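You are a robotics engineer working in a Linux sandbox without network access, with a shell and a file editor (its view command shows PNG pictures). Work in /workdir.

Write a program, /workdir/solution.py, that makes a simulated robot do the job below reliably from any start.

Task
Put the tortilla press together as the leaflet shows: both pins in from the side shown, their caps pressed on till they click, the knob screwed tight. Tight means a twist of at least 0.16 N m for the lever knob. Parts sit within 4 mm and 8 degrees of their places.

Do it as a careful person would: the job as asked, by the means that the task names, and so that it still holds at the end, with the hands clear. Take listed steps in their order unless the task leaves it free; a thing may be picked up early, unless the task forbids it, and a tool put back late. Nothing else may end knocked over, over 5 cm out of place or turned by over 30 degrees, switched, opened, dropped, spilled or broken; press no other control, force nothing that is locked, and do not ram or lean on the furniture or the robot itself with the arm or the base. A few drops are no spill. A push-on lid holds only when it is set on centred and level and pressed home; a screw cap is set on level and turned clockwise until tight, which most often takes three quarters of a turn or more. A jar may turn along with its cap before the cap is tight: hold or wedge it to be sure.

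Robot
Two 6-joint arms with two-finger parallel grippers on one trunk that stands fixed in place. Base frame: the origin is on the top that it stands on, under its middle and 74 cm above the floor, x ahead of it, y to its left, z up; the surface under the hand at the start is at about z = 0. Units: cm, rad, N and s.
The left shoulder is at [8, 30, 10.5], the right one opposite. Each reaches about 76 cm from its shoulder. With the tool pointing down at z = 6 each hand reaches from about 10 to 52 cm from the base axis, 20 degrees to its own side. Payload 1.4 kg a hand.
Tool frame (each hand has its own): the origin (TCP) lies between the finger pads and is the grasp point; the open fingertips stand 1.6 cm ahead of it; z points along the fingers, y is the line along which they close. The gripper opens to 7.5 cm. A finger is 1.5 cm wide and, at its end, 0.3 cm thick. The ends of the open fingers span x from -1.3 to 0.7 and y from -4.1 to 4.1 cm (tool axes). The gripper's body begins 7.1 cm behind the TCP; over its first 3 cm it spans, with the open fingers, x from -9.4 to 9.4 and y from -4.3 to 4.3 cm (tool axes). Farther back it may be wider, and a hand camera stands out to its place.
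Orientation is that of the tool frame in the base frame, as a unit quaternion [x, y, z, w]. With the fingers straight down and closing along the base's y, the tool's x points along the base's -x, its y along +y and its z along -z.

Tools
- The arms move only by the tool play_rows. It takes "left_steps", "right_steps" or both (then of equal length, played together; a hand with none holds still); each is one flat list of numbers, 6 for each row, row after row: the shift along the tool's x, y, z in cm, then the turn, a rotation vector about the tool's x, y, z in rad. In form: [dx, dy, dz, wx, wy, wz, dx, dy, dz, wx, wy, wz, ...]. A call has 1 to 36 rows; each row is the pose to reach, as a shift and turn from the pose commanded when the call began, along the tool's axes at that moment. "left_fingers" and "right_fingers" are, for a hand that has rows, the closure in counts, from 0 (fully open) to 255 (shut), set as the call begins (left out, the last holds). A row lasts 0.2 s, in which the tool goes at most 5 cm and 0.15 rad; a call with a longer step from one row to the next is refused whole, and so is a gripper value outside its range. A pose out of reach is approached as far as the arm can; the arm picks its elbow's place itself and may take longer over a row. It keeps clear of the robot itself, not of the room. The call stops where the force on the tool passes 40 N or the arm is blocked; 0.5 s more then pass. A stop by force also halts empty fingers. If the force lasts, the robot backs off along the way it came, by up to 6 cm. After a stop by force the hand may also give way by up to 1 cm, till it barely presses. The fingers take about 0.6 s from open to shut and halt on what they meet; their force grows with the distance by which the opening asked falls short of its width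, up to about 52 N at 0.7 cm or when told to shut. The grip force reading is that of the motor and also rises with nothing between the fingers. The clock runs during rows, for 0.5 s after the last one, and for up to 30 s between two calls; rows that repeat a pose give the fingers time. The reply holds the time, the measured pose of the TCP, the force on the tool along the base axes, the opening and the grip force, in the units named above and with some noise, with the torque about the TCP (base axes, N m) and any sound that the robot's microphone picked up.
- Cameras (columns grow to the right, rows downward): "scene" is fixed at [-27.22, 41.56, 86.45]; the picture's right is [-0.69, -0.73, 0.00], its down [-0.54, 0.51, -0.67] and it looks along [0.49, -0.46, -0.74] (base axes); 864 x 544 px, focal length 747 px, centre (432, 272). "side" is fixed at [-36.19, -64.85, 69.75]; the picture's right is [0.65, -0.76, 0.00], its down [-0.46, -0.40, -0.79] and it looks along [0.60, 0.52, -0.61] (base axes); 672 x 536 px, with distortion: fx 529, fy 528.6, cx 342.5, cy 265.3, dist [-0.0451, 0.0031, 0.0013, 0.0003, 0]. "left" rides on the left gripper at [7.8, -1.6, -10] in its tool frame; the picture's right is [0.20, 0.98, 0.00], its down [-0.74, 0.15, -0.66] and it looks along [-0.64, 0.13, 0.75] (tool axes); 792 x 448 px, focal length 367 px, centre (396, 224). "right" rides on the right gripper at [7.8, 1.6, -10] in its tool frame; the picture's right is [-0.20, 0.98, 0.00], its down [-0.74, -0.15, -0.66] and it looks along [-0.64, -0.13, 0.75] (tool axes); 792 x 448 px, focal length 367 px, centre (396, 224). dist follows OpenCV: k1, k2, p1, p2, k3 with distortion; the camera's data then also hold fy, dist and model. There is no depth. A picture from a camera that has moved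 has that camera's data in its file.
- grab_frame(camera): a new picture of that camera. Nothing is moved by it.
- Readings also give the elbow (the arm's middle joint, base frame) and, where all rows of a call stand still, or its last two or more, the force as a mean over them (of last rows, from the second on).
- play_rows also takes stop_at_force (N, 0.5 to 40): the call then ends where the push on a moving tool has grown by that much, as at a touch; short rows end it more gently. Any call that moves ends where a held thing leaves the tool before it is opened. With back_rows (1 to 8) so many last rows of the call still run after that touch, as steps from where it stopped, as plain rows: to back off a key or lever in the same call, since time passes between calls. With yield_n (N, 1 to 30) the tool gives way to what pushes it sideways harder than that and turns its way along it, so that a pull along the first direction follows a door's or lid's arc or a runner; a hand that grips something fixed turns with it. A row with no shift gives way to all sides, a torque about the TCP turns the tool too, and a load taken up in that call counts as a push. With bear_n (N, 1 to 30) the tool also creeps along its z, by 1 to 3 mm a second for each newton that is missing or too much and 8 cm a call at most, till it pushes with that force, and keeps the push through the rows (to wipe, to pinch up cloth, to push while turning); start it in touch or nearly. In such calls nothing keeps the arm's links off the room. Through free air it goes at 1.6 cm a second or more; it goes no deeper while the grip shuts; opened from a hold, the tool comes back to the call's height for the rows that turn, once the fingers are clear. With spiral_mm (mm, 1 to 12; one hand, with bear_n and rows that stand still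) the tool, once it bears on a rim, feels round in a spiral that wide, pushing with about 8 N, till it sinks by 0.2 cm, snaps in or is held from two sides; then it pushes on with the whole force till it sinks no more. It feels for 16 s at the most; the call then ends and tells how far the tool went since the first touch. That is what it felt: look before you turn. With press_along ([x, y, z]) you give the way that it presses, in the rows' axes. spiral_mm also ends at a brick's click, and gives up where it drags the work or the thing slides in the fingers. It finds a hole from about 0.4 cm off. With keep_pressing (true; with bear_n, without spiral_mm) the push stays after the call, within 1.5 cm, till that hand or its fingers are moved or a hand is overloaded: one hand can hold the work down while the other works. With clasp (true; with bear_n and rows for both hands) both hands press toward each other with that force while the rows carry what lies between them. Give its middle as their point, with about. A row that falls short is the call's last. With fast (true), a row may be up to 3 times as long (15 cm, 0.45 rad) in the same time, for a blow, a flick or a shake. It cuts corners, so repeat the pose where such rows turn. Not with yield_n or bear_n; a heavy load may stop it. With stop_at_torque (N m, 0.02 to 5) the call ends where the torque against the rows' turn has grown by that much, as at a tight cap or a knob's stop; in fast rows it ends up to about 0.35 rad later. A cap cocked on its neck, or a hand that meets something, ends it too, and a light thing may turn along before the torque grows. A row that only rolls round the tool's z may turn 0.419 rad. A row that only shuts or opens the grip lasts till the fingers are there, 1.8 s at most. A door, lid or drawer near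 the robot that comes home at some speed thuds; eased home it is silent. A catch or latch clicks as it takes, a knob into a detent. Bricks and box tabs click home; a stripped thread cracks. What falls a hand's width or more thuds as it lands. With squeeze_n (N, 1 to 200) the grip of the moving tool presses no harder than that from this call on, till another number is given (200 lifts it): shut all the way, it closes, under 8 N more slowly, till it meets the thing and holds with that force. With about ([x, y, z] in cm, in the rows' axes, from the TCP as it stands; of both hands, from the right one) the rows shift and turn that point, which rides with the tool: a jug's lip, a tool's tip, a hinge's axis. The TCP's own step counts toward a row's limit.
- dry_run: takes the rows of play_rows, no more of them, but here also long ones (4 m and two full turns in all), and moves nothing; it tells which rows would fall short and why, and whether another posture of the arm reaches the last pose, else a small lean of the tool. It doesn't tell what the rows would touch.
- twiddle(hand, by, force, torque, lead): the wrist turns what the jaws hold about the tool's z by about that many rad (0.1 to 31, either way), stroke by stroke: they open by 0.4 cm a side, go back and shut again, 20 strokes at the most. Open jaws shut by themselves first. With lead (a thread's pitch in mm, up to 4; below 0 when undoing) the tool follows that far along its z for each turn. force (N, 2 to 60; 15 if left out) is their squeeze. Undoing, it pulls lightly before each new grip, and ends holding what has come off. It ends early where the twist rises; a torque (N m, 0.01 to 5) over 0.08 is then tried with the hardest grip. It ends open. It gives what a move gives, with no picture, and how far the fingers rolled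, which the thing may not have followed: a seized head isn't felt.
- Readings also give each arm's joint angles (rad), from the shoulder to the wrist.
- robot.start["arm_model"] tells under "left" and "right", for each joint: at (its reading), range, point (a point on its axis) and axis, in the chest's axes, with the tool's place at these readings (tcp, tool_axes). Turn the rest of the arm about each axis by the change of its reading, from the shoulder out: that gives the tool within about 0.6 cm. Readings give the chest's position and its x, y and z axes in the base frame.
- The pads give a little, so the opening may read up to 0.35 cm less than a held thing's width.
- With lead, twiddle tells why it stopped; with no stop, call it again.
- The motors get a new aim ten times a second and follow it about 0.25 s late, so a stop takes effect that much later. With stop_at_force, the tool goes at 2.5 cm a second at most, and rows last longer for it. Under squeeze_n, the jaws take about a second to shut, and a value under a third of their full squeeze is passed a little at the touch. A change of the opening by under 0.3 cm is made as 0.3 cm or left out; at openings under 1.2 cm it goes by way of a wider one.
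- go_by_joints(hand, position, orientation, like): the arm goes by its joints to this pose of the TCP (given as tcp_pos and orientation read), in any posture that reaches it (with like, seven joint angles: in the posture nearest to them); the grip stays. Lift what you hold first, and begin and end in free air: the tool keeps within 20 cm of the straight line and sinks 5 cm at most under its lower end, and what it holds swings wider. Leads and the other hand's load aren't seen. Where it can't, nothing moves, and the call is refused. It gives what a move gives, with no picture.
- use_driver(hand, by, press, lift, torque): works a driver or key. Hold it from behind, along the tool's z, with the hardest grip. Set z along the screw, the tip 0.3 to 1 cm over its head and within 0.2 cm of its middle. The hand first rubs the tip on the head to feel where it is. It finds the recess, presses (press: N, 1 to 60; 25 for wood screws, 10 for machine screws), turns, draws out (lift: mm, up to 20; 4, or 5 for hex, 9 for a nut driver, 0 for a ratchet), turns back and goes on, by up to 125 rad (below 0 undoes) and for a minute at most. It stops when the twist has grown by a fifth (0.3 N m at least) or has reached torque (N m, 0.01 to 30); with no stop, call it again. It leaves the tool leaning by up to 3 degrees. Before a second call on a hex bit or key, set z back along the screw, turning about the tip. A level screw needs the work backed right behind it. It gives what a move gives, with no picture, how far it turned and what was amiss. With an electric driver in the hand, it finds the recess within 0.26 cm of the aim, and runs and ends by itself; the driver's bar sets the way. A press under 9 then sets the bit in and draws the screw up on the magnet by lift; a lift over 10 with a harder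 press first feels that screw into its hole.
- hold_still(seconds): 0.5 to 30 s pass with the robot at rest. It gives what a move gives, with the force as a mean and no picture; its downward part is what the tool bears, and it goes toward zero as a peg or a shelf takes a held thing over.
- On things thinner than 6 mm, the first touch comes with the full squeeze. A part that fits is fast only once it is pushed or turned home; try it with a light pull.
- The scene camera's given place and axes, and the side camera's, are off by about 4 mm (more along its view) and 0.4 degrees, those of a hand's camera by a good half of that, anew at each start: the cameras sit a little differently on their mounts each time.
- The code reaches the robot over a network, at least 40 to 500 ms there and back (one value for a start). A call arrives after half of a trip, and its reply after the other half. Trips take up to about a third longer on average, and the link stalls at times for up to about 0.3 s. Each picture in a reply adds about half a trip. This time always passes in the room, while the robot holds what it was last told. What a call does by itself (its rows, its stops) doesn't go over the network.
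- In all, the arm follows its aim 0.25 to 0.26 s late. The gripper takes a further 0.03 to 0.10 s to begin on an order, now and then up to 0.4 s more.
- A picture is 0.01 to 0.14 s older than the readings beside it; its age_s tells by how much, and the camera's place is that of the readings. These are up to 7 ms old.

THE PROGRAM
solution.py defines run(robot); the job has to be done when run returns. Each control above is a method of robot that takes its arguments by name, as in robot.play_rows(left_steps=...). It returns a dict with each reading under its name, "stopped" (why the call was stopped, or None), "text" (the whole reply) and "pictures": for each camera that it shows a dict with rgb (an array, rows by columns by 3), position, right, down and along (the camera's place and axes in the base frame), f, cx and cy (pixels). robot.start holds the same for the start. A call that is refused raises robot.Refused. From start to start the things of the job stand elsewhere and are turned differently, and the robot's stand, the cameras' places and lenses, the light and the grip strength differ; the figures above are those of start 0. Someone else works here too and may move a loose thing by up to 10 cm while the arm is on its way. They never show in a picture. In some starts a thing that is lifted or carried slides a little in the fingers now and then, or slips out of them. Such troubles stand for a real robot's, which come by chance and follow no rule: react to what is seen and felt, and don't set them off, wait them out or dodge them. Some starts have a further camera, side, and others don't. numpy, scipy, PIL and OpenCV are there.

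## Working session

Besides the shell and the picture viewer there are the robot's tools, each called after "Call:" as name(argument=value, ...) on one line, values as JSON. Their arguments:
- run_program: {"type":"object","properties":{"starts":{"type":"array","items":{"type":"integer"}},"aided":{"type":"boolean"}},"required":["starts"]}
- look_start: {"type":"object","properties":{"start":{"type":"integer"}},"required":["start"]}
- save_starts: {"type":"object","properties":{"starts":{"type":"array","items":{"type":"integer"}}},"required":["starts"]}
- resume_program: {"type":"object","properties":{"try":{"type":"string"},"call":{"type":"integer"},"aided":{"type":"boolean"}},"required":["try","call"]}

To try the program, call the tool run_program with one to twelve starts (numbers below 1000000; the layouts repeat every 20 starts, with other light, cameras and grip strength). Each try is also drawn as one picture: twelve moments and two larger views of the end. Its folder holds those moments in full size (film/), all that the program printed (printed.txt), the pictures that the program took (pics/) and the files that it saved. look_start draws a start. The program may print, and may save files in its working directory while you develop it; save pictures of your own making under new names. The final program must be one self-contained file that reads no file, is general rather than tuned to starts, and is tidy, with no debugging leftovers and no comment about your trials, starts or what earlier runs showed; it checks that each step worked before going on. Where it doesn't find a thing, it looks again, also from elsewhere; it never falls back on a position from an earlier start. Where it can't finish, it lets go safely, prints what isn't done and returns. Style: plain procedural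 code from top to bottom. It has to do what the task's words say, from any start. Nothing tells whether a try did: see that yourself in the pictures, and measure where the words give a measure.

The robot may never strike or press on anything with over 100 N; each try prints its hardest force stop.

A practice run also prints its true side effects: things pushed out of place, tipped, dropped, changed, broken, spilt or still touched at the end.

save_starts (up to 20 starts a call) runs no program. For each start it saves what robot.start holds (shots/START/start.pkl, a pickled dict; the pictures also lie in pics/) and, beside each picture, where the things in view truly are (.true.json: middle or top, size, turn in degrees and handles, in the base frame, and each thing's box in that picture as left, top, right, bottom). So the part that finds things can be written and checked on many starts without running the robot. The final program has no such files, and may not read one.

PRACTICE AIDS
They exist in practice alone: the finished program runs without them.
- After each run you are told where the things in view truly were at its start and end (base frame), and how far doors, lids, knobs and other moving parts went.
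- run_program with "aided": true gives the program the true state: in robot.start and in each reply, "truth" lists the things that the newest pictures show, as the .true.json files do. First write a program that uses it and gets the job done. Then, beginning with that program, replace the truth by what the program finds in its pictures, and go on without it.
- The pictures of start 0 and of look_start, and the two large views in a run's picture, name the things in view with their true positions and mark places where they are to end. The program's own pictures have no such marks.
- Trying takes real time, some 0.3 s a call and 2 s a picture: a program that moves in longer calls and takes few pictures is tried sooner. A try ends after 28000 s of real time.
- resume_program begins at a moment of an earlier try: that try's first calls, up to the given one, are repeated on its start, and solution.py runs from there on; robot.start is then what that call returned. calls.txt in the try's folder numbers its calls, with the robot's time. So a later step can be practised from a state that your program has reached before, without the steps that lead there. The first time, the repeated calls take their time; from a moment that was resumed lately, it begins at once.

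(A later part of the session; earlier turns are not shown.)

```bash
cd /workdir; ls runs runs/002_start0 | head -30; ls runs/002_start0/pics | wc -l; head -c 5000 runs/002_start0/printed.txt; head -5 runs/002_start0/calls.txt | cut -c1-300
```

```text
runs:
002_start0

runs/002_start0:
calls.txt
film
film.png
log.pkl
pics
printed.txt
solution.py
66
/workdir/runs/002_start0 ['.link', 'solution.py', 'printed.txt', 'pics']
left 1.4 cmd [35. 25. 18.] err [ 0.78  0.45 -1.21] [-0.229 -0.458 -0.229] None [-0.4, 0.1, -2.0] [] 2.93
time: 1.4
left_tcp_pos: [35.78, 25.45, 16.79]
left_orientation: [0.002, 1.0, -0.002, 0.004]
left_contact_force: [-0.4, 0.1, -2.0]
left_torque: [0.02, -0.04, 0.01]
left_finger_gap: 7.5
left_finger_force: 0.1
left_joint angles: [0.133, 0.29, 0.0, 1.319, 1.524, 1.567, 0.127]
left_elbow: [15.51, 28.7, 35.79]
left hand out of reach, approached as far as the arm can: row 4 (row 4: joint 4 at its end (1 is at the shoulder); short by 1.3 cm and 0.0 rad)
right_tcp_pos: [39.77, -29.67, 11.77]
right_orientation: [-0.009, 1.0, 0.004, -0.017]
right_contact_force: [1.2, -0.2, 0.1]
right_torque: [-0.02, -0.01, -0.02]
right_finger_gap: 7.5
right_finger_force: 0.1
right_joint angles: [0.007, 0.466, 0.0, 1.285, 1.428, 1.562, -0.01]
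right_elbow: [19.91, -29.9, 34.09]
left joints allow a turn about the tool's z of: [2.269, -1.92]
chest position: [-0.01, -0.01, 10.51]
chest axes: [[1.0, 0.0, 0.0], [0.0, 1.0, 0.0], [0.0, 0.0, 1.0]]
taken
dict_keys(['stopped', 'text', 'taken', 'truth', 'pictures'])
dict_keys(['stopped', 'text', 'time', 'left_tcp_pos', 'left_orientation', 'left_contact_force', 'left_torque', 'left_finger_gap', 'left_finger_force', 'left_joint angles', 'left_elbow', 'left hand out of reach, approached as far as the arm can', 'right_tcp_pos', 'right_orientation', 'right_contact_force', 'right_torque', 'right_finger_gap', 'right_finger_force', 'right_joint angles', 'right_elbow', "left joints allow a turn about the tool's z of", 'chest position', 'chest axes', 'truth', 'pictures'])
left hand would fall short: row 1, 2, 3, 4, 5, 6, 7, 8, 9, 10 (row 1: joint 4 at its end (1 is at the shoulder); short by 2.8 cm and 0.07 rad; no clear posture reaches the last pose from here)
right 3.0 cmd [ 35. -35.  18.] err [ 0.99  1.13 -1.55] [0.    0.344 0.344] None [3.4, -0.3, 2.3] [] 2.46
right 3.9 cmd [ 35. -35.  18.] err [ 0.97  1.16 -1.56] [  0.202 -29.542   0.306] None [1.1, 0.2, 0.3] [] 1.55
right 6.6 cmd [ 33. -12.  20.] err [ 0.32  1.02 -2.83] [  0.588 -29.44   -0.007] None [-1.7, -0.7, -0.7] [] 5.49
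right 8.3 cmd [ 33. -12.  14.] err [ 3.21  1.36 -1.95] [  0.22  -29.21   -0.113] None [1.4, 1.6, -0.9] [] 3.24
right 10.8 cmd [ 30. -12.  14.] err [ 3.43  1.2  -3.56] [ -0.005 -29.179   0.109] None [1.1, 1.8, 0.7] [] 4.81
right 13.3 cmd [ 30. -12.  14.] err [ 3.58  1.13 -3.52] [  0.094 -29.179  -0.295] None [0.6, 0.6, -0.3] [] 4.55
right 15.1 cmd [ 23. -22.   7.] err [10.21  5.32 -0.38] [  5.457 -35.936  -0.277] stopped in row 6 (right hand): the force on the tool passed its limit at 40 N (the readings are from after the stop); the commanded pose is now the measured one [-0.5, -0.8, 0.9] [] 3.9
right 16.9 cmd [ 24. -22.   7.] err [ 9.62  5.02 -0.41] [  4.66  -34.813  -0.087] None [-1.9, 1.1, -1.0] [] 3.51
right 19.7 cmd [ 41. -10.  11.] err [4.04 4.39 9.42] [  5.084 -34.925   0.16 ] None [-2.1, -1.2, -1.3] [] 4.9
right 21.6 cmd [40. -9. 11.] err [4.05 4.19 9.02] [  4.955 -34.604   0.041] None [-0.7, -1.1, -1.0] [] 3.56
right 23.7 cmd [40. -9. 14.] err [2.55 4.18 8.49] [  4.938 -34.437   0.36 ] None [0.3, -3.4, -2.1] [] 4.02
right 27.2 cmd [ 36. -44.   7.] err [7.87 4.66 4.43] [  4.585 -34.423   0.055] None [-1.9, 0.4, -0.3] [] 6.6
right 30.5 cmd [ 38. -46.   7.] err [7.68 4.86 5.62] [  4.422 -34.677   0.349] None [-1.0, 0.5, -0.6] [] 6.84
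right 32.4 cmd [ 40. -35.   7.] err [6.97 4.73 7.62] [  5.122 -34.343   0.233] None [2.5, -0.6, 1.1] [] 3.73
right 35.7 cmd [ 30. -35.  12.] err [6.2  4.59 1.19] [  4.99  -34.552  -0.034] None [0.3, -1.2, 2.2] [] 6.43
right 37.5 cmd [ 22. -35.   8.] err [ 9.81  5.18 -2.73] [  4.901 -34.628   0.13 ] None [0.7, -0.4, 0.8] [] 3.63
right 42.0 cmd [ 18. -47.   9.] err [11.22  6.02 -4.99] [  6.868 -38.191   1.051] None [0.2, 2.5, 3.1] [] 11.68
left 43.1 cmd [35. 24. 15.] err [0.73 1.5  1.53] [ -0.247 -19.542  -0.073] None [-6.7, 0.6, -3.7] [] 3.16
left 45.1 cmd [35. 24.  9.] err [2.88 1.42 1.78] [ -0.6   -19.105  -0.514] None [1.8, -1.1, 0.8] [] 6.94
left 48.9 cmd [35. 24.  9.] err [2.82 1.39 1.87] [ -0.428 -19.154   0.163] None [0.9, 0.3, 1.7] [] 11.85
left 51.2 cmd [20. 15.  6.] err [ 4.84  1.49 -2.52] [ -0.163 -20.044  -0.326] None [1.6, 0.0, 1.7] [] 7.17
left 54.9 cmd [20. 15.  6.] err [ 4.47  1.43 -2.9 ] [  0.    -19.226  -0.691] None [0.6, -1.0, 0.2] [] 13.35
left 57.6 cmd [ 30. -10.  13.] err [1.23 2.09 0.  ] [ -1.141 -19.397   1.183] None [-3.0, 7.0, -2.9] [] 9.58
left 59.7 cmd [ 20. -15.   7.] err [ 4.87  2.37 -1.3 ] [  0.045 -21.351   1.655] None [2.3, -0.4, 2.1] [] 6.6
left 62.2 cmd [35. -3. 11.] err [1.45 2.05 1.1 ] [ -0.356 -19.405   0.821] None [0.6, 0.5, -0.4] [] 8.21
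left 64.4 cmd [35.  5. 22.] err [-2.19  2.19  0.54] [ -0.386 -19.49    0.493] None [0.1, -0.3, -0.9] [] 6.38
1 1.4 s play_rows
2 1.5 s grab_frame
3 1.6 s dry_run
4 3.0 s play_rows
5 3.1 s grab_frame
```

View /workdir/runs/002_start0/film.png

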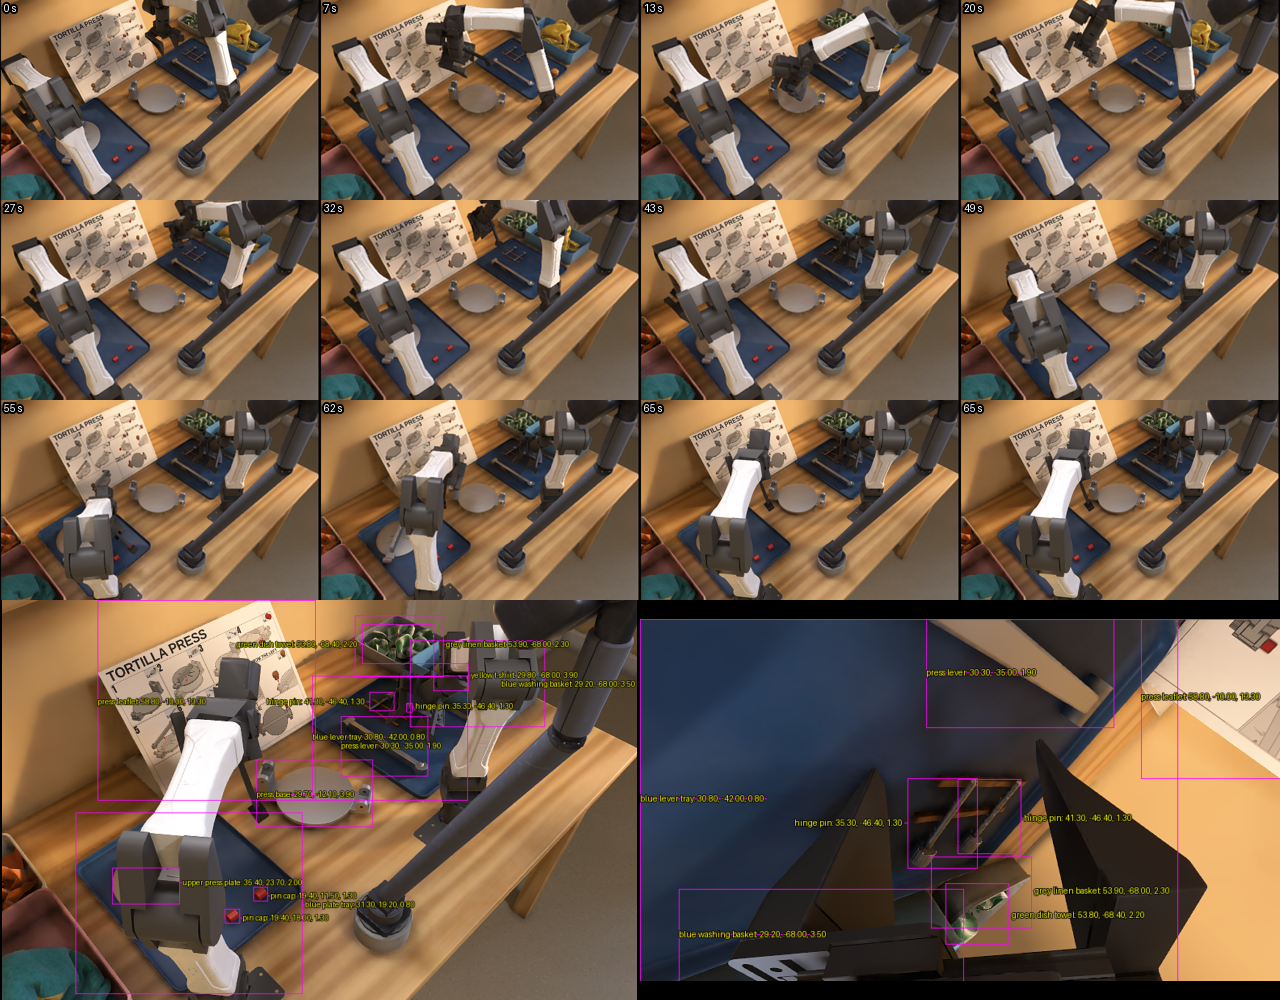

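```bash
cd /workdir && ls runs/002_start0/film runs/002_start0/pics | tr '\n' ' '; mkdir -p dev; cat > dev/sheet.py <<'EOF'
import sys
from PIL import Image, ImageDraw
def sheet(files, out, cols=4, w=450):
    ims=[Image.open(f).convert('RGB') for f in files]
    h=int(w*ims[0].size[1]/ims[0].size[0])
    W=Image.new('RGB',(cols*w,h*((len(ims)+cols-1)//cols)))
    for k,(im,f) in enumerate(zip(ims,files)):
        im=im.resize((w,h),Image.LANCZOS); ImageDraw.Draw(im).text((3,3),f.split('/')[-1],fill=(255,255,0))
        W.paste(im,((k%cols)*w,(k//cols)*h))
    W.save(out)
if __name__=='__main__':
    sheet(sys.argv[3:],'/workdir/tmp/s.png',int(sys.argv[1]),int(sys.argv[2]))
EOF
python3 dev/sheet.py 5 380 $(ls runs/002_start0/pics/*_left.png runs/002_start0/pics/*_right.png | grep -v 000_)
```

```text
runs/002_start0/film: 00_0s.png 01_7s.png 02_13s.png 03_20s.png 04_27s.png 05_32s.png 06_43s.png 07_49s.png 08_55s.png 09_62s.png 10_65s.png 11_65s.png  runs/002_start0/pics: 000_left.json 000_left.png 000_right.json 000_right.png 000_scene.json 000_scene.png 000_side.json 000_side.png 002_left.json 002_left.png 005_right.json 005_right.png 007_right.json 007_right.png 010_right.json 010_right.png 012_right.json 012_right.png 014_right.json 014_right.png 017_right.json 017_right.png 019_right.json 019_right.png 021_right.json 021_right.png 024_right.json 024_right.png 026_right.json 026_right.png 028_right.json 028_right.png 031_right.json 031_right.png 033_right.json 033_right.png 036_right.json 036_right.png 038_right.json 038_right.png 041_right.json 041_right.png 043_right.json 043_right.png 046_left.json 046_left.png 048_left.json 048_left.png 051_left.json 051_left.png 053_left.json 053_left.png 056_left.json 056_left.png 058_left.json 058_left.png 060_left.json 060_left.png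 063_left.json 063_left.png 065_left.json 065_left.png 066_scene.json 066_scene.png 067_side.json 067_side.png 
```

View /workdir/tmp/s.png

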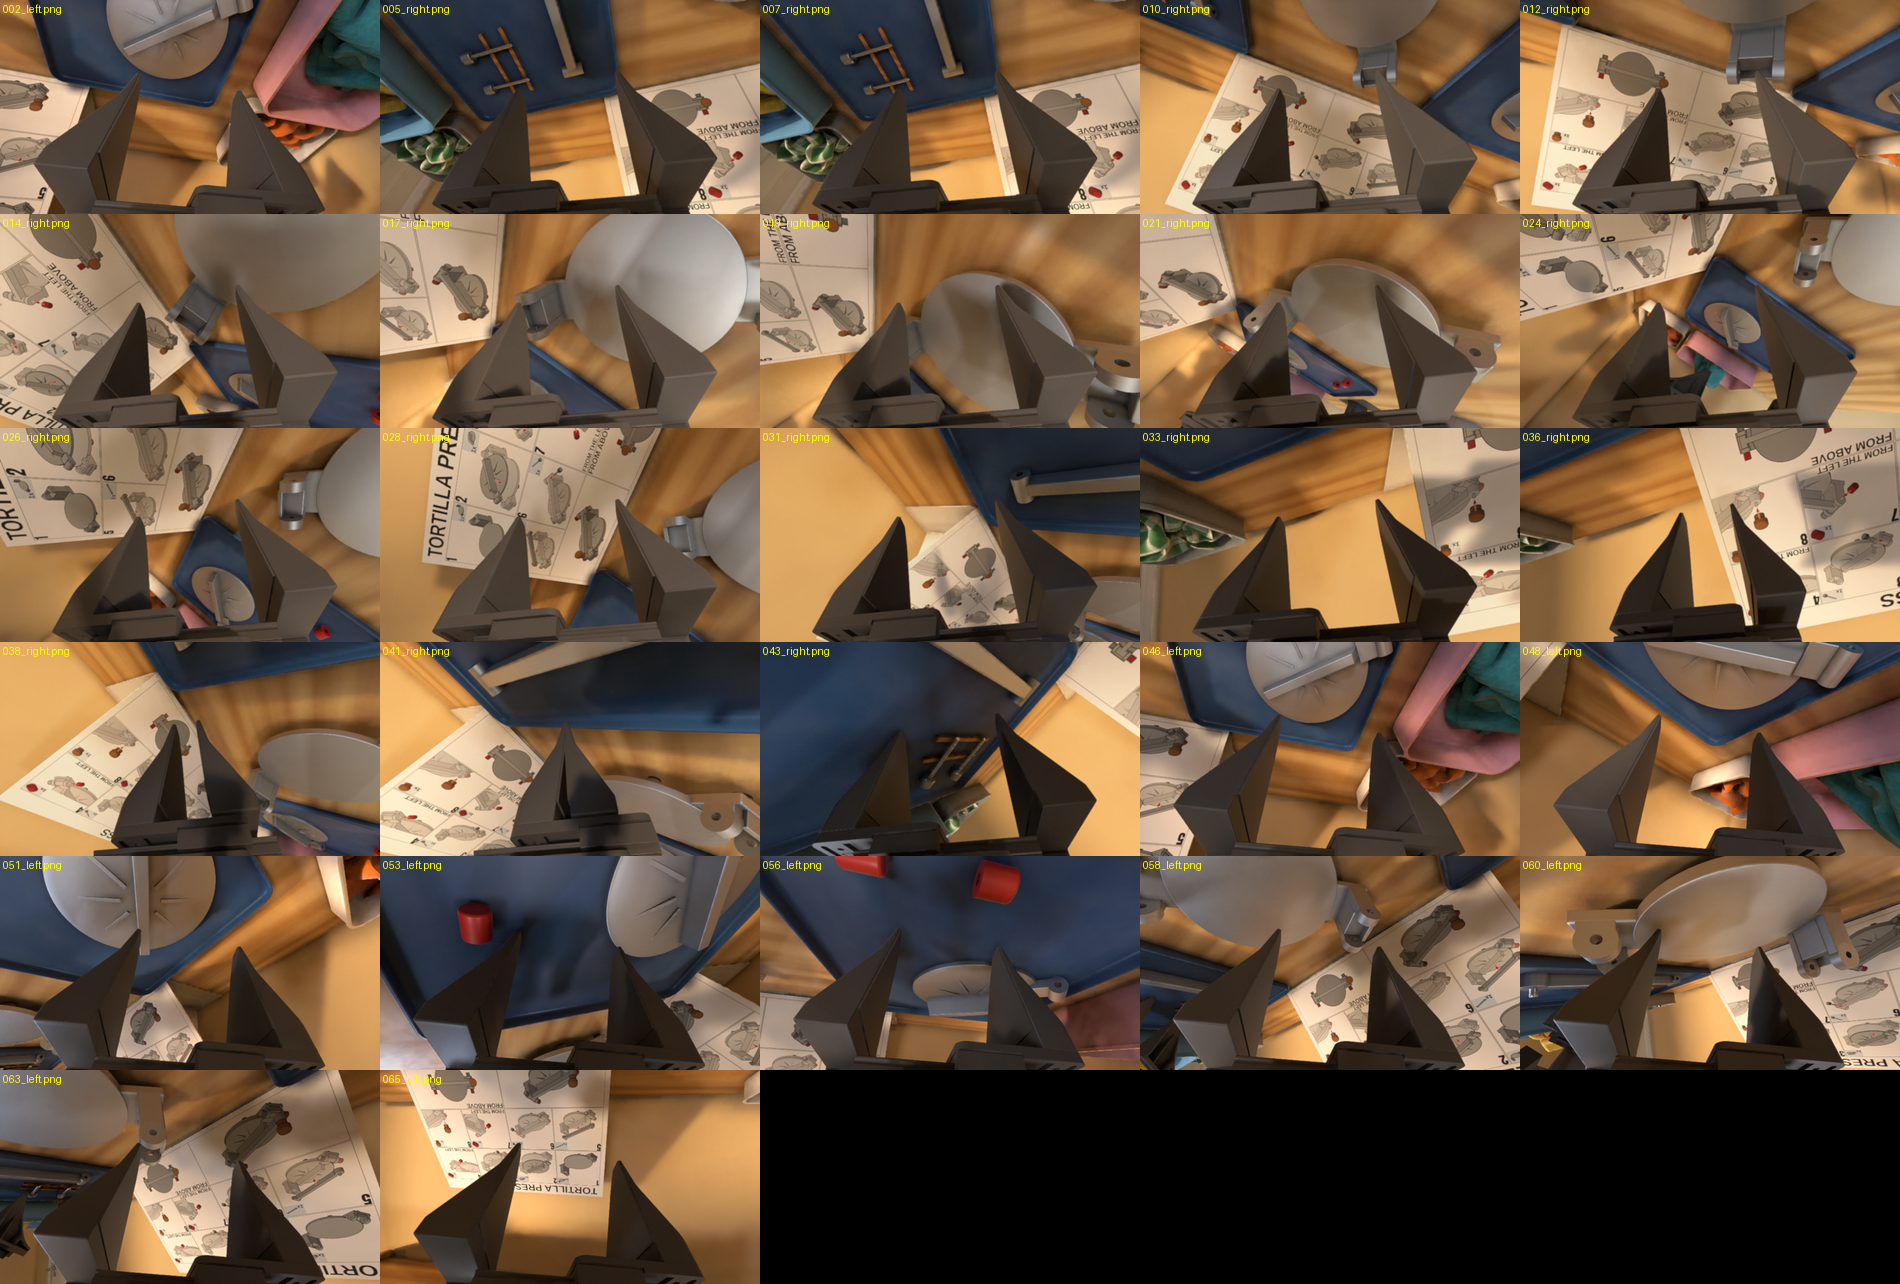

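```bash
cd /workdir && cat > dev/kin0.py <<'EOF'
import os, pickle, time
import numpy as np, cv2
from scipy.spatial.transform import Rotation as Rot
np.set_printoptions(precision=3, suppress=True, linewidth=200)
HANDS = ('left', 'right')
J = [0, 1, 3, 4, 5, 6]
S = {}
LOG = []
inv = np.linalg.inv
def rotm(w): return cv2.Rodrigues(np.asarray(w, float))[0]
def rotv(R): return Rot.from_matrix(R).as_rotvec()
def frame(p=(0,0,0), R=None):
    T = np.eye(4); T[:3,3] = p
    if R is not None: T[:3,:3] = R
    return T
def rz(a): return rotm([0,0,np.radians(a)])
def ry(a): return rotm([0,np.radians(a),0])
def rx(a): return rotm([np.radians(a),0,0])
def down(p, yaw=0, lean=0): return frame(p, rz(yaw) @ np.diag([-1.,1,-1]) @ ry(-lean))
def pose(r, h): return frame(r[h+'_tcp_pos'], Rot.from_quat(r[h+'_orientation']).as_matrix())
def campose(p): return frame(p['position'], Rot.from_matrix(np.c_[p['right'], p['down'], p['along']]).as_matrix())
def setup(start, robot=None):
    S['robot'] = robot; S['r'] = start
    for h in HANDS:
        m = start['arm_model'][h]; c = np.array(start['chest position'])
        S[h] = dict(at=np.array(m['at'])[J], range=np.array(m['range'])[J], point=np.array(m['point'])[J]+c,
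            axis=np.array([a/np.linalg.norm(a) for a in np.array(m['axis'])[J]]), tool=frame(np.array(m['tcp'])+c, Rot.from_matrix(np.array(m['tool_axes']).T).as_matrix()))
        S[h]['cmd'] = pose(start, h)
        if h in start['pictures']: S[h]['cam'] = inv(pose(start,h)) @ campose(start['pictures'][h])
def fk(h, q, jac=False):
    a = S[h]; R = np.eye(3); t = np.zeros(3); ax = []; pt = []
    for i in range(6):
        ax.append(R @ a['axis'][i]); pt.append(R @ a['point'][i] + t)
        R = R @ rotm(a['axis'][i]*(q[i]-a['at'][i])); t = pt[-1] - R @ a['point'][i]
    T = frame(t, R) @ a['tool']
    if not jac: return T
    ax = np.array(ax); pt = np.array(pt)
    return T, np.c_[np.cross(ax, T[:3,3]-pt), ax].T, pt
def diff(A, B): return np.r_[B[:3,3]-A[:3,3], rotv(B[:3,:3] @ A[:3,:3].T)]
def ik(h, T, q=None):
    a = S[h]
    if q is None:
        q = np.array([0, .5, 1.3, 1.3, 1.57, 0.]); d = T[:3,3]-a['point'][0]
        q[0] = np.arctan2(d[1], d[0])*a['axis'][0][2]
        F, Jm, _ = fk(h, q, True); q[5] = diff(F, T)[3:] @ Jm[3:,5]
    q = np.array(q, float)
    for _ in range(40):
        F, Jm, _ = fk(h, q, True); e = diff(F, T)
        if np.abs(e).max() < 1e-5: break
        d = np.linalg.solve(Jm.T@Jm + 1e-6*np.eye(6), Jm.T@e); q += d/max(1, np.abs(d).max()/.4)
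    q[5] = (q[5]+np.pi) % (2*np.pi) - np.pi
    return q, (min((q-a['range'][:,0]).min(), (a['range'][:,1]-q).min()) if np.abs(e).max() < 1e-2 else -9)
def joints(h): return np.array(S['r'][h+'_joint angles'])[J]
def play(paths, **kw):
    n = max(len(p) for p in paths.values())
    for i in range(0, n, 20):
        k = dict(kw); 
        for h, p in paths.items():
            p = (p + [p[-1]]*n)[:n][i:i+20]; A = inv(S[h]['cmd'])
            k[h+'_steps'] = [float(x) for T in p for x in np.r_[(A@T)[:3,3], rotv((A@T)[:3,:3])]]
            S[h]['cmd'] = p[-1]
        r = S['r'] = S['robot'].play_rows(**k)
        LOG.append(('move', {h: S[h]['cmd'] for h in HANDS}, r))
        if r['stopped'] or 'out of reach' in r['text']:
            print('STOP', r['stopped'], [l for l in r['text'].split('\n') if 'reach' in l])
            for h in paths: S[h]['cmd'] = pose(r, h)
            break
    return r
def line(A, B, sp=4., wr=.14):
    d = diff(A, B); n = int(max(1, np.ceil(np.linalg.norm(d[:3])/sp), np.ceil(np.linalg.norm(d[3:])/wr)))
    return [frame(A[:3,3]+d[:3]*k/n, rotm(d[3:]*k/n) @ A[:3,:3]) for k in range(1, n+1)]
def arc(h, A, B, sp=4., wr=.14):
    qa = ik(h, A)[0]; qb = ik(h, B)[0]; out = []; last = A; prev = A
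    for s in np.linspace(0, 1, 200)[1:]:
        T = fk(h, qa+(qb-qa)*s); d = diff(last, T)
        if np.linalg.norm(d[:3]) > sp or np.linalg.norm(d[3:]) > wr: out.append(prev); last = prev
        prev = T
    return out+[B]
def report(h, tag=''):
    r = S['r']; M = pose(r, h); C = S[h]['cmd']; d = diff(C, M)
    print(tag, h, r['time'], 'at', M[:3,3], 'err', d[:3], 'dq', 1000*(ik(h, M, joints(h))[0]-ik(h, C, joints(h))[0]).round(4), 'F', r[h+'_contact_force'], 'gap', r[h+'_finger_gap'])
def shot(c, tag=''):
    g = S['robot'].grab_frame(camera=c); LOG.append(('pic', c, g, S['r'], tag)); return g
def truth(name):
    for e in LOG[::-1]:
        t = [t for t in e[2].get('truth', []) if t['name'] == name]
        if t: return t
    return [t for t in S['robot'].start['truth'] if t['name'] == name]
EOF
cat > solution.py <<'EOF'
import sys; sys.path.insert(0, '/workdir/dev')
from kin0 import *
def view(h, target, az, lean, dist, row=120):
    T = down([0,0,0], az+180, lean); C = T @ S[h]['cam']
    d = C[:3,:3] @ np.array([0, (row-224)/367, 1]); d /= np.linalg.norm(d)
    T[:3,3] = np.array(target) - d*dist - C[:3,3]
    return T
def plan(tr):
    b = tr('press base')[0]; B = frame([*b['centre'][:2], 0], rz(b['yaw'])); y = b['yaw']
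    P = lambda *p: (B @ np.r_[p, 1])[:3]
    pl = tr('upper press plate')[0]; U = frame([*pl['centre'][:2], .4], rz(pl['yaw'])); Q = lambda *p: (U @ np.r_[p, 1])[:3]
    lv = np.array(tr('press lever')[0]['centre']); pin = tr('hinge pin')[0]['centre']; kn = tr('lever knob')[0]['centre']; cap = tr('pin cap')[0]['centre']
    R = [(P(0,0,2), y, -30, 33, 130), (P(0,0,2), y, 10, 27, 130), (P(0,0,2), y-60, 10, 27, 120), (P(0,10,6), y-60, 5, 16, 110), (P(0,10,6), y-90, 25, 16, 110), (P(0,10,6), y, -20, 14, 110), (P(0,10,5), y, 15, 13, 110), (P(0,10,5), y+5, 40, 17, 110),
         (P(0,0,2), y, 40, 24, 110), (P(0,-10,2), y, 35, 16, 110), (P(0,-10,2), y, 10, 14, 110), (P(0,-10,2), y, -20, 15, 110), (P(0,-10,2), y-45, 20, 15, 110), (P(0,-10,2), y-90, 25, 17, 110),
         (lv, -95, -20, 25, 110), (lv+[11,0,0], -100, 10, 14, 110), (lv+[11,0,0], -170, 10, 14, 110), (pin, -180, 5, 13, 110), (pin, -110, 10, 14, 110), (lv+[-11,0,0], -100, 25, 15, 110), (kn, -200, 25, 16, 110)]
    L = [(Q(0,0,1), 90, -20, 25, 110), (Q(0,0,1), 180, 15, 24, 110), (Q(0,-8,2), 200, 20, 16, 110), (Q(0,-8,2), 260, 20, 16, 110), (Q(0,0,2), 260, 30, 22, 110), (cap, 250, 30, 14, 110), (cap, 180, 10, 13, 110), (cap, 90, 10, 13, 110),
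         (P(0,0,2), y+180, 10, 27, 130), (P(0,-10,2), y+180, 20, 14, 110), (P(0,10,5), y+180, 20, 14, 110), (P(0,0,2), y+180, -25, 33, 130)]
    return [('right', view('right', *v)) for v in R] + [('right', down([30,-35,14],0,10))] + [('left', view('left', *v)) for v in L]
def run(robot):
    setup(robot.start, robot); t0 = time.time()
    for h, T in plan(truth):
        if ik(h, T)[1] < .01: print('skip'); continue
        play({h: arc(h, S[h]['cmd'], T, 6, .3)+[T]}, fast=True); report(h); shot(h)
    h = 'left'; T = down([28,10,12], -90, 20)
    play({h: arc(h, S[h]['cmd'], T)+[T]}); report(h)
    for ax in range(3):
        for s in (.2,.4,.6,.8,.6,.4,.2,0,-.2,-.4,0):
            C = T.copy(); C[ax,3] += s; play({h: [C]}); report(h, f'{ax} {s}')
    pickle.dump((robot.start, LOG), open('log.pkl','wb')); print('wall', time.time()-t0, time.ctime(t0))
if __name__ == '__main__':
    import json
    for n in (3, 17):
        s = pickle.load(open(f'shots/{n}/start.pkl','rb')); setup(s)
        th = json.load(open(f'shots/{n}/pics/000_scene.true.json'))['things']
        for h, T in plan(lambda name: [t for t in th if t['name']==name]):
            q, m = ik(h, T); p = arc(h, S[h]['cmd'], T)
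            print(h, T[:3,3].round(1), 'cam', (T@S[h]['cam'])[:3,3].round(1), q.round(2), round(m,2), 'minz', round(min(x[2,3] for x in p),1)); 
            if m>.01: S[h]['cmd']=T
EOF
python3 solution.py
```

```text
right [22.   2.9 22.1] cam [20.7  1.  34.8] [ 1.28  0.88  0.5   2.23  1.82 -0.46] -9 minz 12.4
right [24.9 -7.1 15. ] cam [ 25.3 -16.5  23.7] [ 0.92  0.1   1.6   1.33  1.44 -0.87] 0.21 minz 12.2
right [19.3 -4.1 15.4] cam [11.4 -9.2 24.1] [1.08 0.09 1.6  1.29 1.63 0.32] 0.25 minz 15.1
right [34.9  2.1 10.6] cam [27.5 -2.4 20. ] [0.83 0.8  0.76 1.49 1.58 0.08] 0.05 minz 10.6
right [33.4  1.3 10.6] cam [22.1  0.4 16.6] [0.9  0.36 1.48 0.95 1.84 0.62] 0.58 minz 10.6
right [33.8  4.7  7.7] cam [33.   0.7 19.9] [ 1.05  1.1   0.5   1.81  1.81 -0.72] -9 minz 6.9
right [34.1  3.8  7.3] cam [34.7 -6.3 15.2] [ 0.88  0.63  1.18  1.17  1.36 -0.9 ] 0.37 minz 7.3
right [35.  -0.8  9.7] cam [ 37.3 -13.1  12.6] [ 0.62  0.37  1.55  0.98  0.91 -1.18] 0.56 minz 7.9
right [25.9 -9.3  9.9] cam [ 27.1 -21.8  12.8] [ 0.56 -0.13  2.1   0.9   0.92 -1.14] 0.64 minz 9.9
right [15.1 -4.1  6.4] cam [ 16.2 -16.3  10.4] [ 1.09 -0.27  2.36  0.57  1.19 -0.61] 0.7 minz 6.4
right [14.6 -1.   5. ] cam [ 15.  -10.5  13.7] [ 1.31  0.16  1.94  0.89  1.49 -0.49] 0.65 minz 5.0
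right [14.2  0.1  4.7] cam [13.4 -3.9 16.9] [ 1.42  0.65  1.39  1.43  1.7  -0.36] 0.11 minz 4.7
right [15.1 -2.6  5.9] cam [  8.  -10.8  12.9] [ 1.26 -0.05  2.14  0.72  1.66  0.24] 0.82 minz 5.0
right [13.2 -3.3  7.3] cam [ 1.8 -4.2 13.3] [ 1.41 -0.06  2.09  0.94  1.97  1.15] 0.59 minz 6.1
right [ 34.4 -20.7  14.6] cam [ 32.4 -24.2  26.8] [ 0.58  0.36  1.42  1.58  1.84 -0.87] -0.04 minz 7.8
right [ 46.4 -21.5   4.9] cam [ 43.1 -30.3  13.6] [ 0.24  0.57  1.37  1.13  1.41 -1.15] 0.41 minz 4.9
right [ 47.3 -23.2   4.9] cam [ 37.9 -23.2  13.6] [ 0.16  0.6   1.32  1.04  1.57 -0.01] 0.5 minz 4.9
right [ 42.6 -34.7   3.2] cam [ 34.1 -33.   12.7] [-0.12  0.5   1.55  1.    1.56 -0.12] 0.54 minz 3.2
right [ 41.3 -32.7   4.3] cam [ 36.5 -40.9  13. ] [-0.04  0.35  1.72  1.01  1.4  -1.26] 0.52 minz 3.4
right [ 24.  -23.    5.8] cam [ 20.4 -33.8  11.9] [ 0.23 -0.39  2.4   0.96  1.17 -1.13] 0.58 minz 5.5
right [ 23.1 -36.7   6.9] cam [ 13.1 -31.3  12.9] [-0.38 -0.6   2.48  0.83  1.56 -0.03] 0.57 minz 5.9
right [ 30. -35.  14.] cam [ 20.7 -33.3  22.7] [-0.19 -0.09  1.84  1.22  1.54 -0.19] 0.31 minz 9.7
left [39.9 29.1 14.1] cam [38.2 32.9 26.3] [ 0.31  0.35  1.45  1.45  1.9  -1.25] 0.08 minz 11.2
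left [35.6 31.1 12.4] cam [25.5 29.5 20.2] [-0.04  0.02  1.8   1.06  1.56 -0.04] 0.47 minz 12.4
left [32.  31.7  7.2] cam [22.5 26.5 14. ] [-0.05 -0.17  2.19  0.79  1.67  0.28] 0.75 minz 7.2
left [32.  31.3  7.2] cam [31.7 20.5 14. ] [ 0.01 -0.05  2.07  1.06  1.91  1.39] 0.47 minz 7.1
left [39.5 25.7 10.6] cam [39.  13.9 15.5] [0.26 0.27 1.6  1.33 2.09 1.67] 0.21 minz 8.8
left [24.  29.2  4.8] cam [21.5 17.6  9.6] [ 0.3  -0.37  2.43  1.04  2.09  1.51] 0.49 minz 4.8
left [26.5 29.   3.5] cam [17.1 27.4 12.1] [ 0.04 -0.2   2.35  0.81  1.58  0.04] 0.71 minz 3.5
left [24.7 26.2  3.5] cam [23.1 35.6 12.1] [ 0.27 -0.26  2.39  0.96  1.4  -1.3 ] 0.57 minz 3.5
left [21.9  5.6 15.1] cam [18.2 14.4 23.7] [ 1.01  0.08  1.62  1.27  1.51 -0.33] 0.26 minz 5.7
left [15.2 -3.8  5.3] cam [11.2  6.3 12.2] [ 1.3   0.18  1.92  0.7   1.56 -0.04] 0.84 minz 5.3
left [34.7  0.7  8.3] cam [30.7 10.8 15.2] [ 0.78  0.4   1.5   0.94  1.39 -0.54] 0.59 minz 6.0
left [23.3 -2.8 22.4] cam [21.1 -0.5 34.9] [ 1.14  0.87  0.5   2.2   1.65 -0.18] -9 minz 9.5
right [24.9  8.8 22.1] cam [22.9  7.8 34.8] [ 1.14  0.95  0.5   2.19  1.6  -0.06] -9 minz 12.2
right [21.7 -1.  15. ] cam [17.  -9.3 23.7] [ 1.08  0.24  1.45  1.29  1.55 -0.12] 0.25 minz 12.1
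right [19.   4.7 15.4] cam [ 9.4  4.6 24.1] [1.18 0.4  1.2  1.44 1.72 1.01] 0.09 minz 15.1
right [35.4  1.1 10.6] cam [26.6  1.2 20. ] [0.77 0.75 0.86 1.46 1.62 0.61] 0.08 minz 10.6
right [33.8  1.2 10.6] cam [23.7  6.6 16.6] [0.91 0.5  1.27 1.24 1.99 1.25] 0.29 minz 10.5
right [35.7  3.8  7.7] cam [32.9  0.8 19.9] [ 0.91  1.12  0.5   1.86  1.67 -0.28] -9 minz 6.0
right [35.5  2.9  7.3] cam [30.4 -6.  15.1] [ 0.84  0.61  1.22  1.07  1.48 -0.35] 0.47 minz 7.3
right [33.7 -1.4  9.8] cam [ 28.8 -13.1  12.6] [ 0.7   0.1   1.93  0.51  1.2  -0.48] 1.03 minz 8.3
right [21.3 -3.4  9.9] cam [ 15.5 -14.6  12.7] [ 1.   -0.31  2.3   0.47  1.44 -0.16] 0.76 minz 9.9
right [15.3  7.   6.5] cam [ 9.6 -3.9 10.3] [1.35 0.08 2.06 0.4  1.65 0.12] 1.0 minz 6.5
right [16.6  9.8  5. ] cam [11.8  1.5 13.6] [1.31 0.57 1.37 1.03 1.59 0.1 ] 0.51 minz 5.0
right [16.9 10.9  4.7] cam [14.2  7.9 16.9] [1.29 1.16 0.5  1.83 1.54 0.08] -9 minz 3.9
right [16.2  8.3  6. ] cam [ 5.8  5.2 12.9] [1.34 0.4  1.59 0.93 1.85 0.89] 0.6 minz 5.2
right [14.4  8.7  7.3] cam [ 4.3 14.1 13.2] [1.43 0.55 1.32 1.38 2.   1.82] 0.16 minz 6.1
right [ 35.3 -15.1  14.5] cam [ 33.5 -18.8  26.8] [ 0.69  0.55  1.15  1.69  1.82 -0.77] -0.15 minz 7.6
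right [ 47.3 -15.8   4.9] cam [ 44.2 -24.9  13.5] [ 0.36  0.68  1.2   1.17  1.42 -1.03] 0.36 minz 4.9
right [ 48.5 -17.5   4.9] cam [ 38.9 -17.7  13.5] [0.28 0.71 1.15 1.11 1.59 0.11] 0.43 minz 4.9
right [ 43.2 -29.4   3.2] cam [ 34.5 -27.9  12.7] [0.01 0.51 1.54 1.01 1.57 0.01] 0.53 minz 3.2
right [ 41.6 -27.5   4.3] cam [ 37.  -35.8  12.9] [ 0.11  0.36  1.71  1.    1.41 -1.11] 0.54 minz 3.4
right [ 25.  -17.4   5.9] cam [ 21.5 -28.3  11.8] [ 0.48 -0.3   2.34  0.82  1.23 -0.87] 0.71 minz 5.3
right [ 26.6 -29.4   6.9] cam [ 16.4 -24.2  12.9] [ 0.09 -0.47  2.42  0.8   1.75  0.4 ] 0.64 minz 5.9
right [ 30. -35.  14.] cam [ 20.6 -33.5  22.7] [-0.19 -0.09  1.84  1.22  1.54 -0.19] 0.31 minz 9.3
left [39.5 34.  14.1] cam [37.8 37.9 26.3] [ 0.17  0.28  1.54  1.38  1.91 -1.39] 0.15 minz 11.1
left [35.2 36.1 12.4] cam [25.  34.4 20.1] [-0.21  0.03  1.79  1.07  1.52 -0.2 ] 0.47 minz 12.3
left [31.6 36.7  7.2] cam [22.1 31.4 14. ] [-0.25 -0.16  2.18  0.77  1.6   0.09] 0.77 minz 7.2
left [31.5 36.3  7.2] cam [31.3 25.4 14. ] [-0.19 -0.07  2.09  0.99  1.9   1.19] 0.54 minz 7.1
left [39.  30.7 10.6] cam [38.6 18.8 15.5] [0.12 0.19 1.69 1.23 2.09 1.5 ] 0.31 minz 8.7
left [23.6 34.   4.8] cam [21.2 22.3  9.6] [ 0.02 -0.47  2.5   0.93  2.06  1.19] 0.56 minz 4.8
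left [26.2 33.8  3.5] cam [16.8 32.1 12.1] [-0.17 -0.19  2.34  0.82  1.54 -0.17] 0.71 minz 3.5
left [24.5 30.9  3.5] cam [22.8 40.3 12.1] [ 0.03 -0.29  2.41  1.01  1.4  -1.54] 0.52 minz 3.5
left [26.6 11.  15.1] cam [28.4 20.4 23.7] [ 0.79  0.04  1.67  1.37  1.41 -1.14] 0.17 minz 5.6
left [15.7  6.9  5.3] cam [18.  17.6 12.1] [ 1.13 -0.16  2.25  0.81  1.32 -0.78] 0.73 minz 5.3
left [34.4 -0.2  8.3] cam [36.7 10.5 15.1] [ 0.78  0.5   1.35  1.15  1.25 -1.13] 0.39 minz 6.7
left [23.   3.2 22.4] cam [22.4  6.5 34.9] [ 1.23  0.75  0.52  2.2   1.85 -0.66] -0.67 minz 10.0
```

```bash
cd /workdir && python3 - <<'EOF'
s=open('solution.py').read()
s=s.replace("(P(0,0,2), y, -30, 33, 130)","(P(0,0,2), y, -5, 26, 130)").replace("(P(0,10,6), y, -20, 14, 110)","(P(0,10,6), y, -5, 16, 110)").replace("(P(0,10,5), y, 15, 13, 110)","(P(0,10,6), y, 15, 15, 110)").replace(", (P(0,-10,2), y-90, 25, 17, 110)",", (P(0,-10,2), y+50, 25, 17, 110)").replace("(P(0,10,5), y+180, 20, 14, 110), (P(0,0,2), y+180, -25, 33, 130)","(P(0,10,6), y+180, 20, 15, 110), (P(0,10,6), y+130, 25, 16, 110)").replace("(lv, -95, -20, 25, 110)","(lv, -95, -10, 24, 110)").replace("(pin, -180, 5, 13, 110)","(pin, -180, 5, 15, 110)").replace("(cap, 180, 10, 13, 110), (cap, 90, 10, 13, 110)","(cap, 180, 10, 14, 110), (cap, 90, 10, 14, 110)").replace("(P(0,-10,2), y, 10, 14, 110), (P(0,-10,2), y, -20, 15, 110)","(P(0,-10,2), y, 10, 16, 110), (P(0,-10,2), y, -20, 17, 110)").replace("(P(0,-10,2), y+180, 20, 14, 110)","(P(0,-10,2), y+180, 20, 16, 110)").replace("y-45, 20, 15","y-45, 20, 16")
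s=s.replace("""        play({h: arc(h, S[h]['cmd'], T, 6, .3)+[T]}, fast=True); report(h); shot(h)""","""        A = S[h]['cmd']; p = arc(h, A, T, 5, .25)
        if np.linalg.norm(A[:3,3]-T[:3,3]) > 9:
            p = [A.copy()]+p+[T.copy()]
            for X in p[:-1]:
                X[2,3] = max(X[2,3], 11.5)
            p[-2] = p[-2].copy(); T = p[-1]
        play({h: p+[T]}, fast=True); report(h); shot(h)""")
open('solution.py','w').write(s)
EOF
```

```text
(no output)
```

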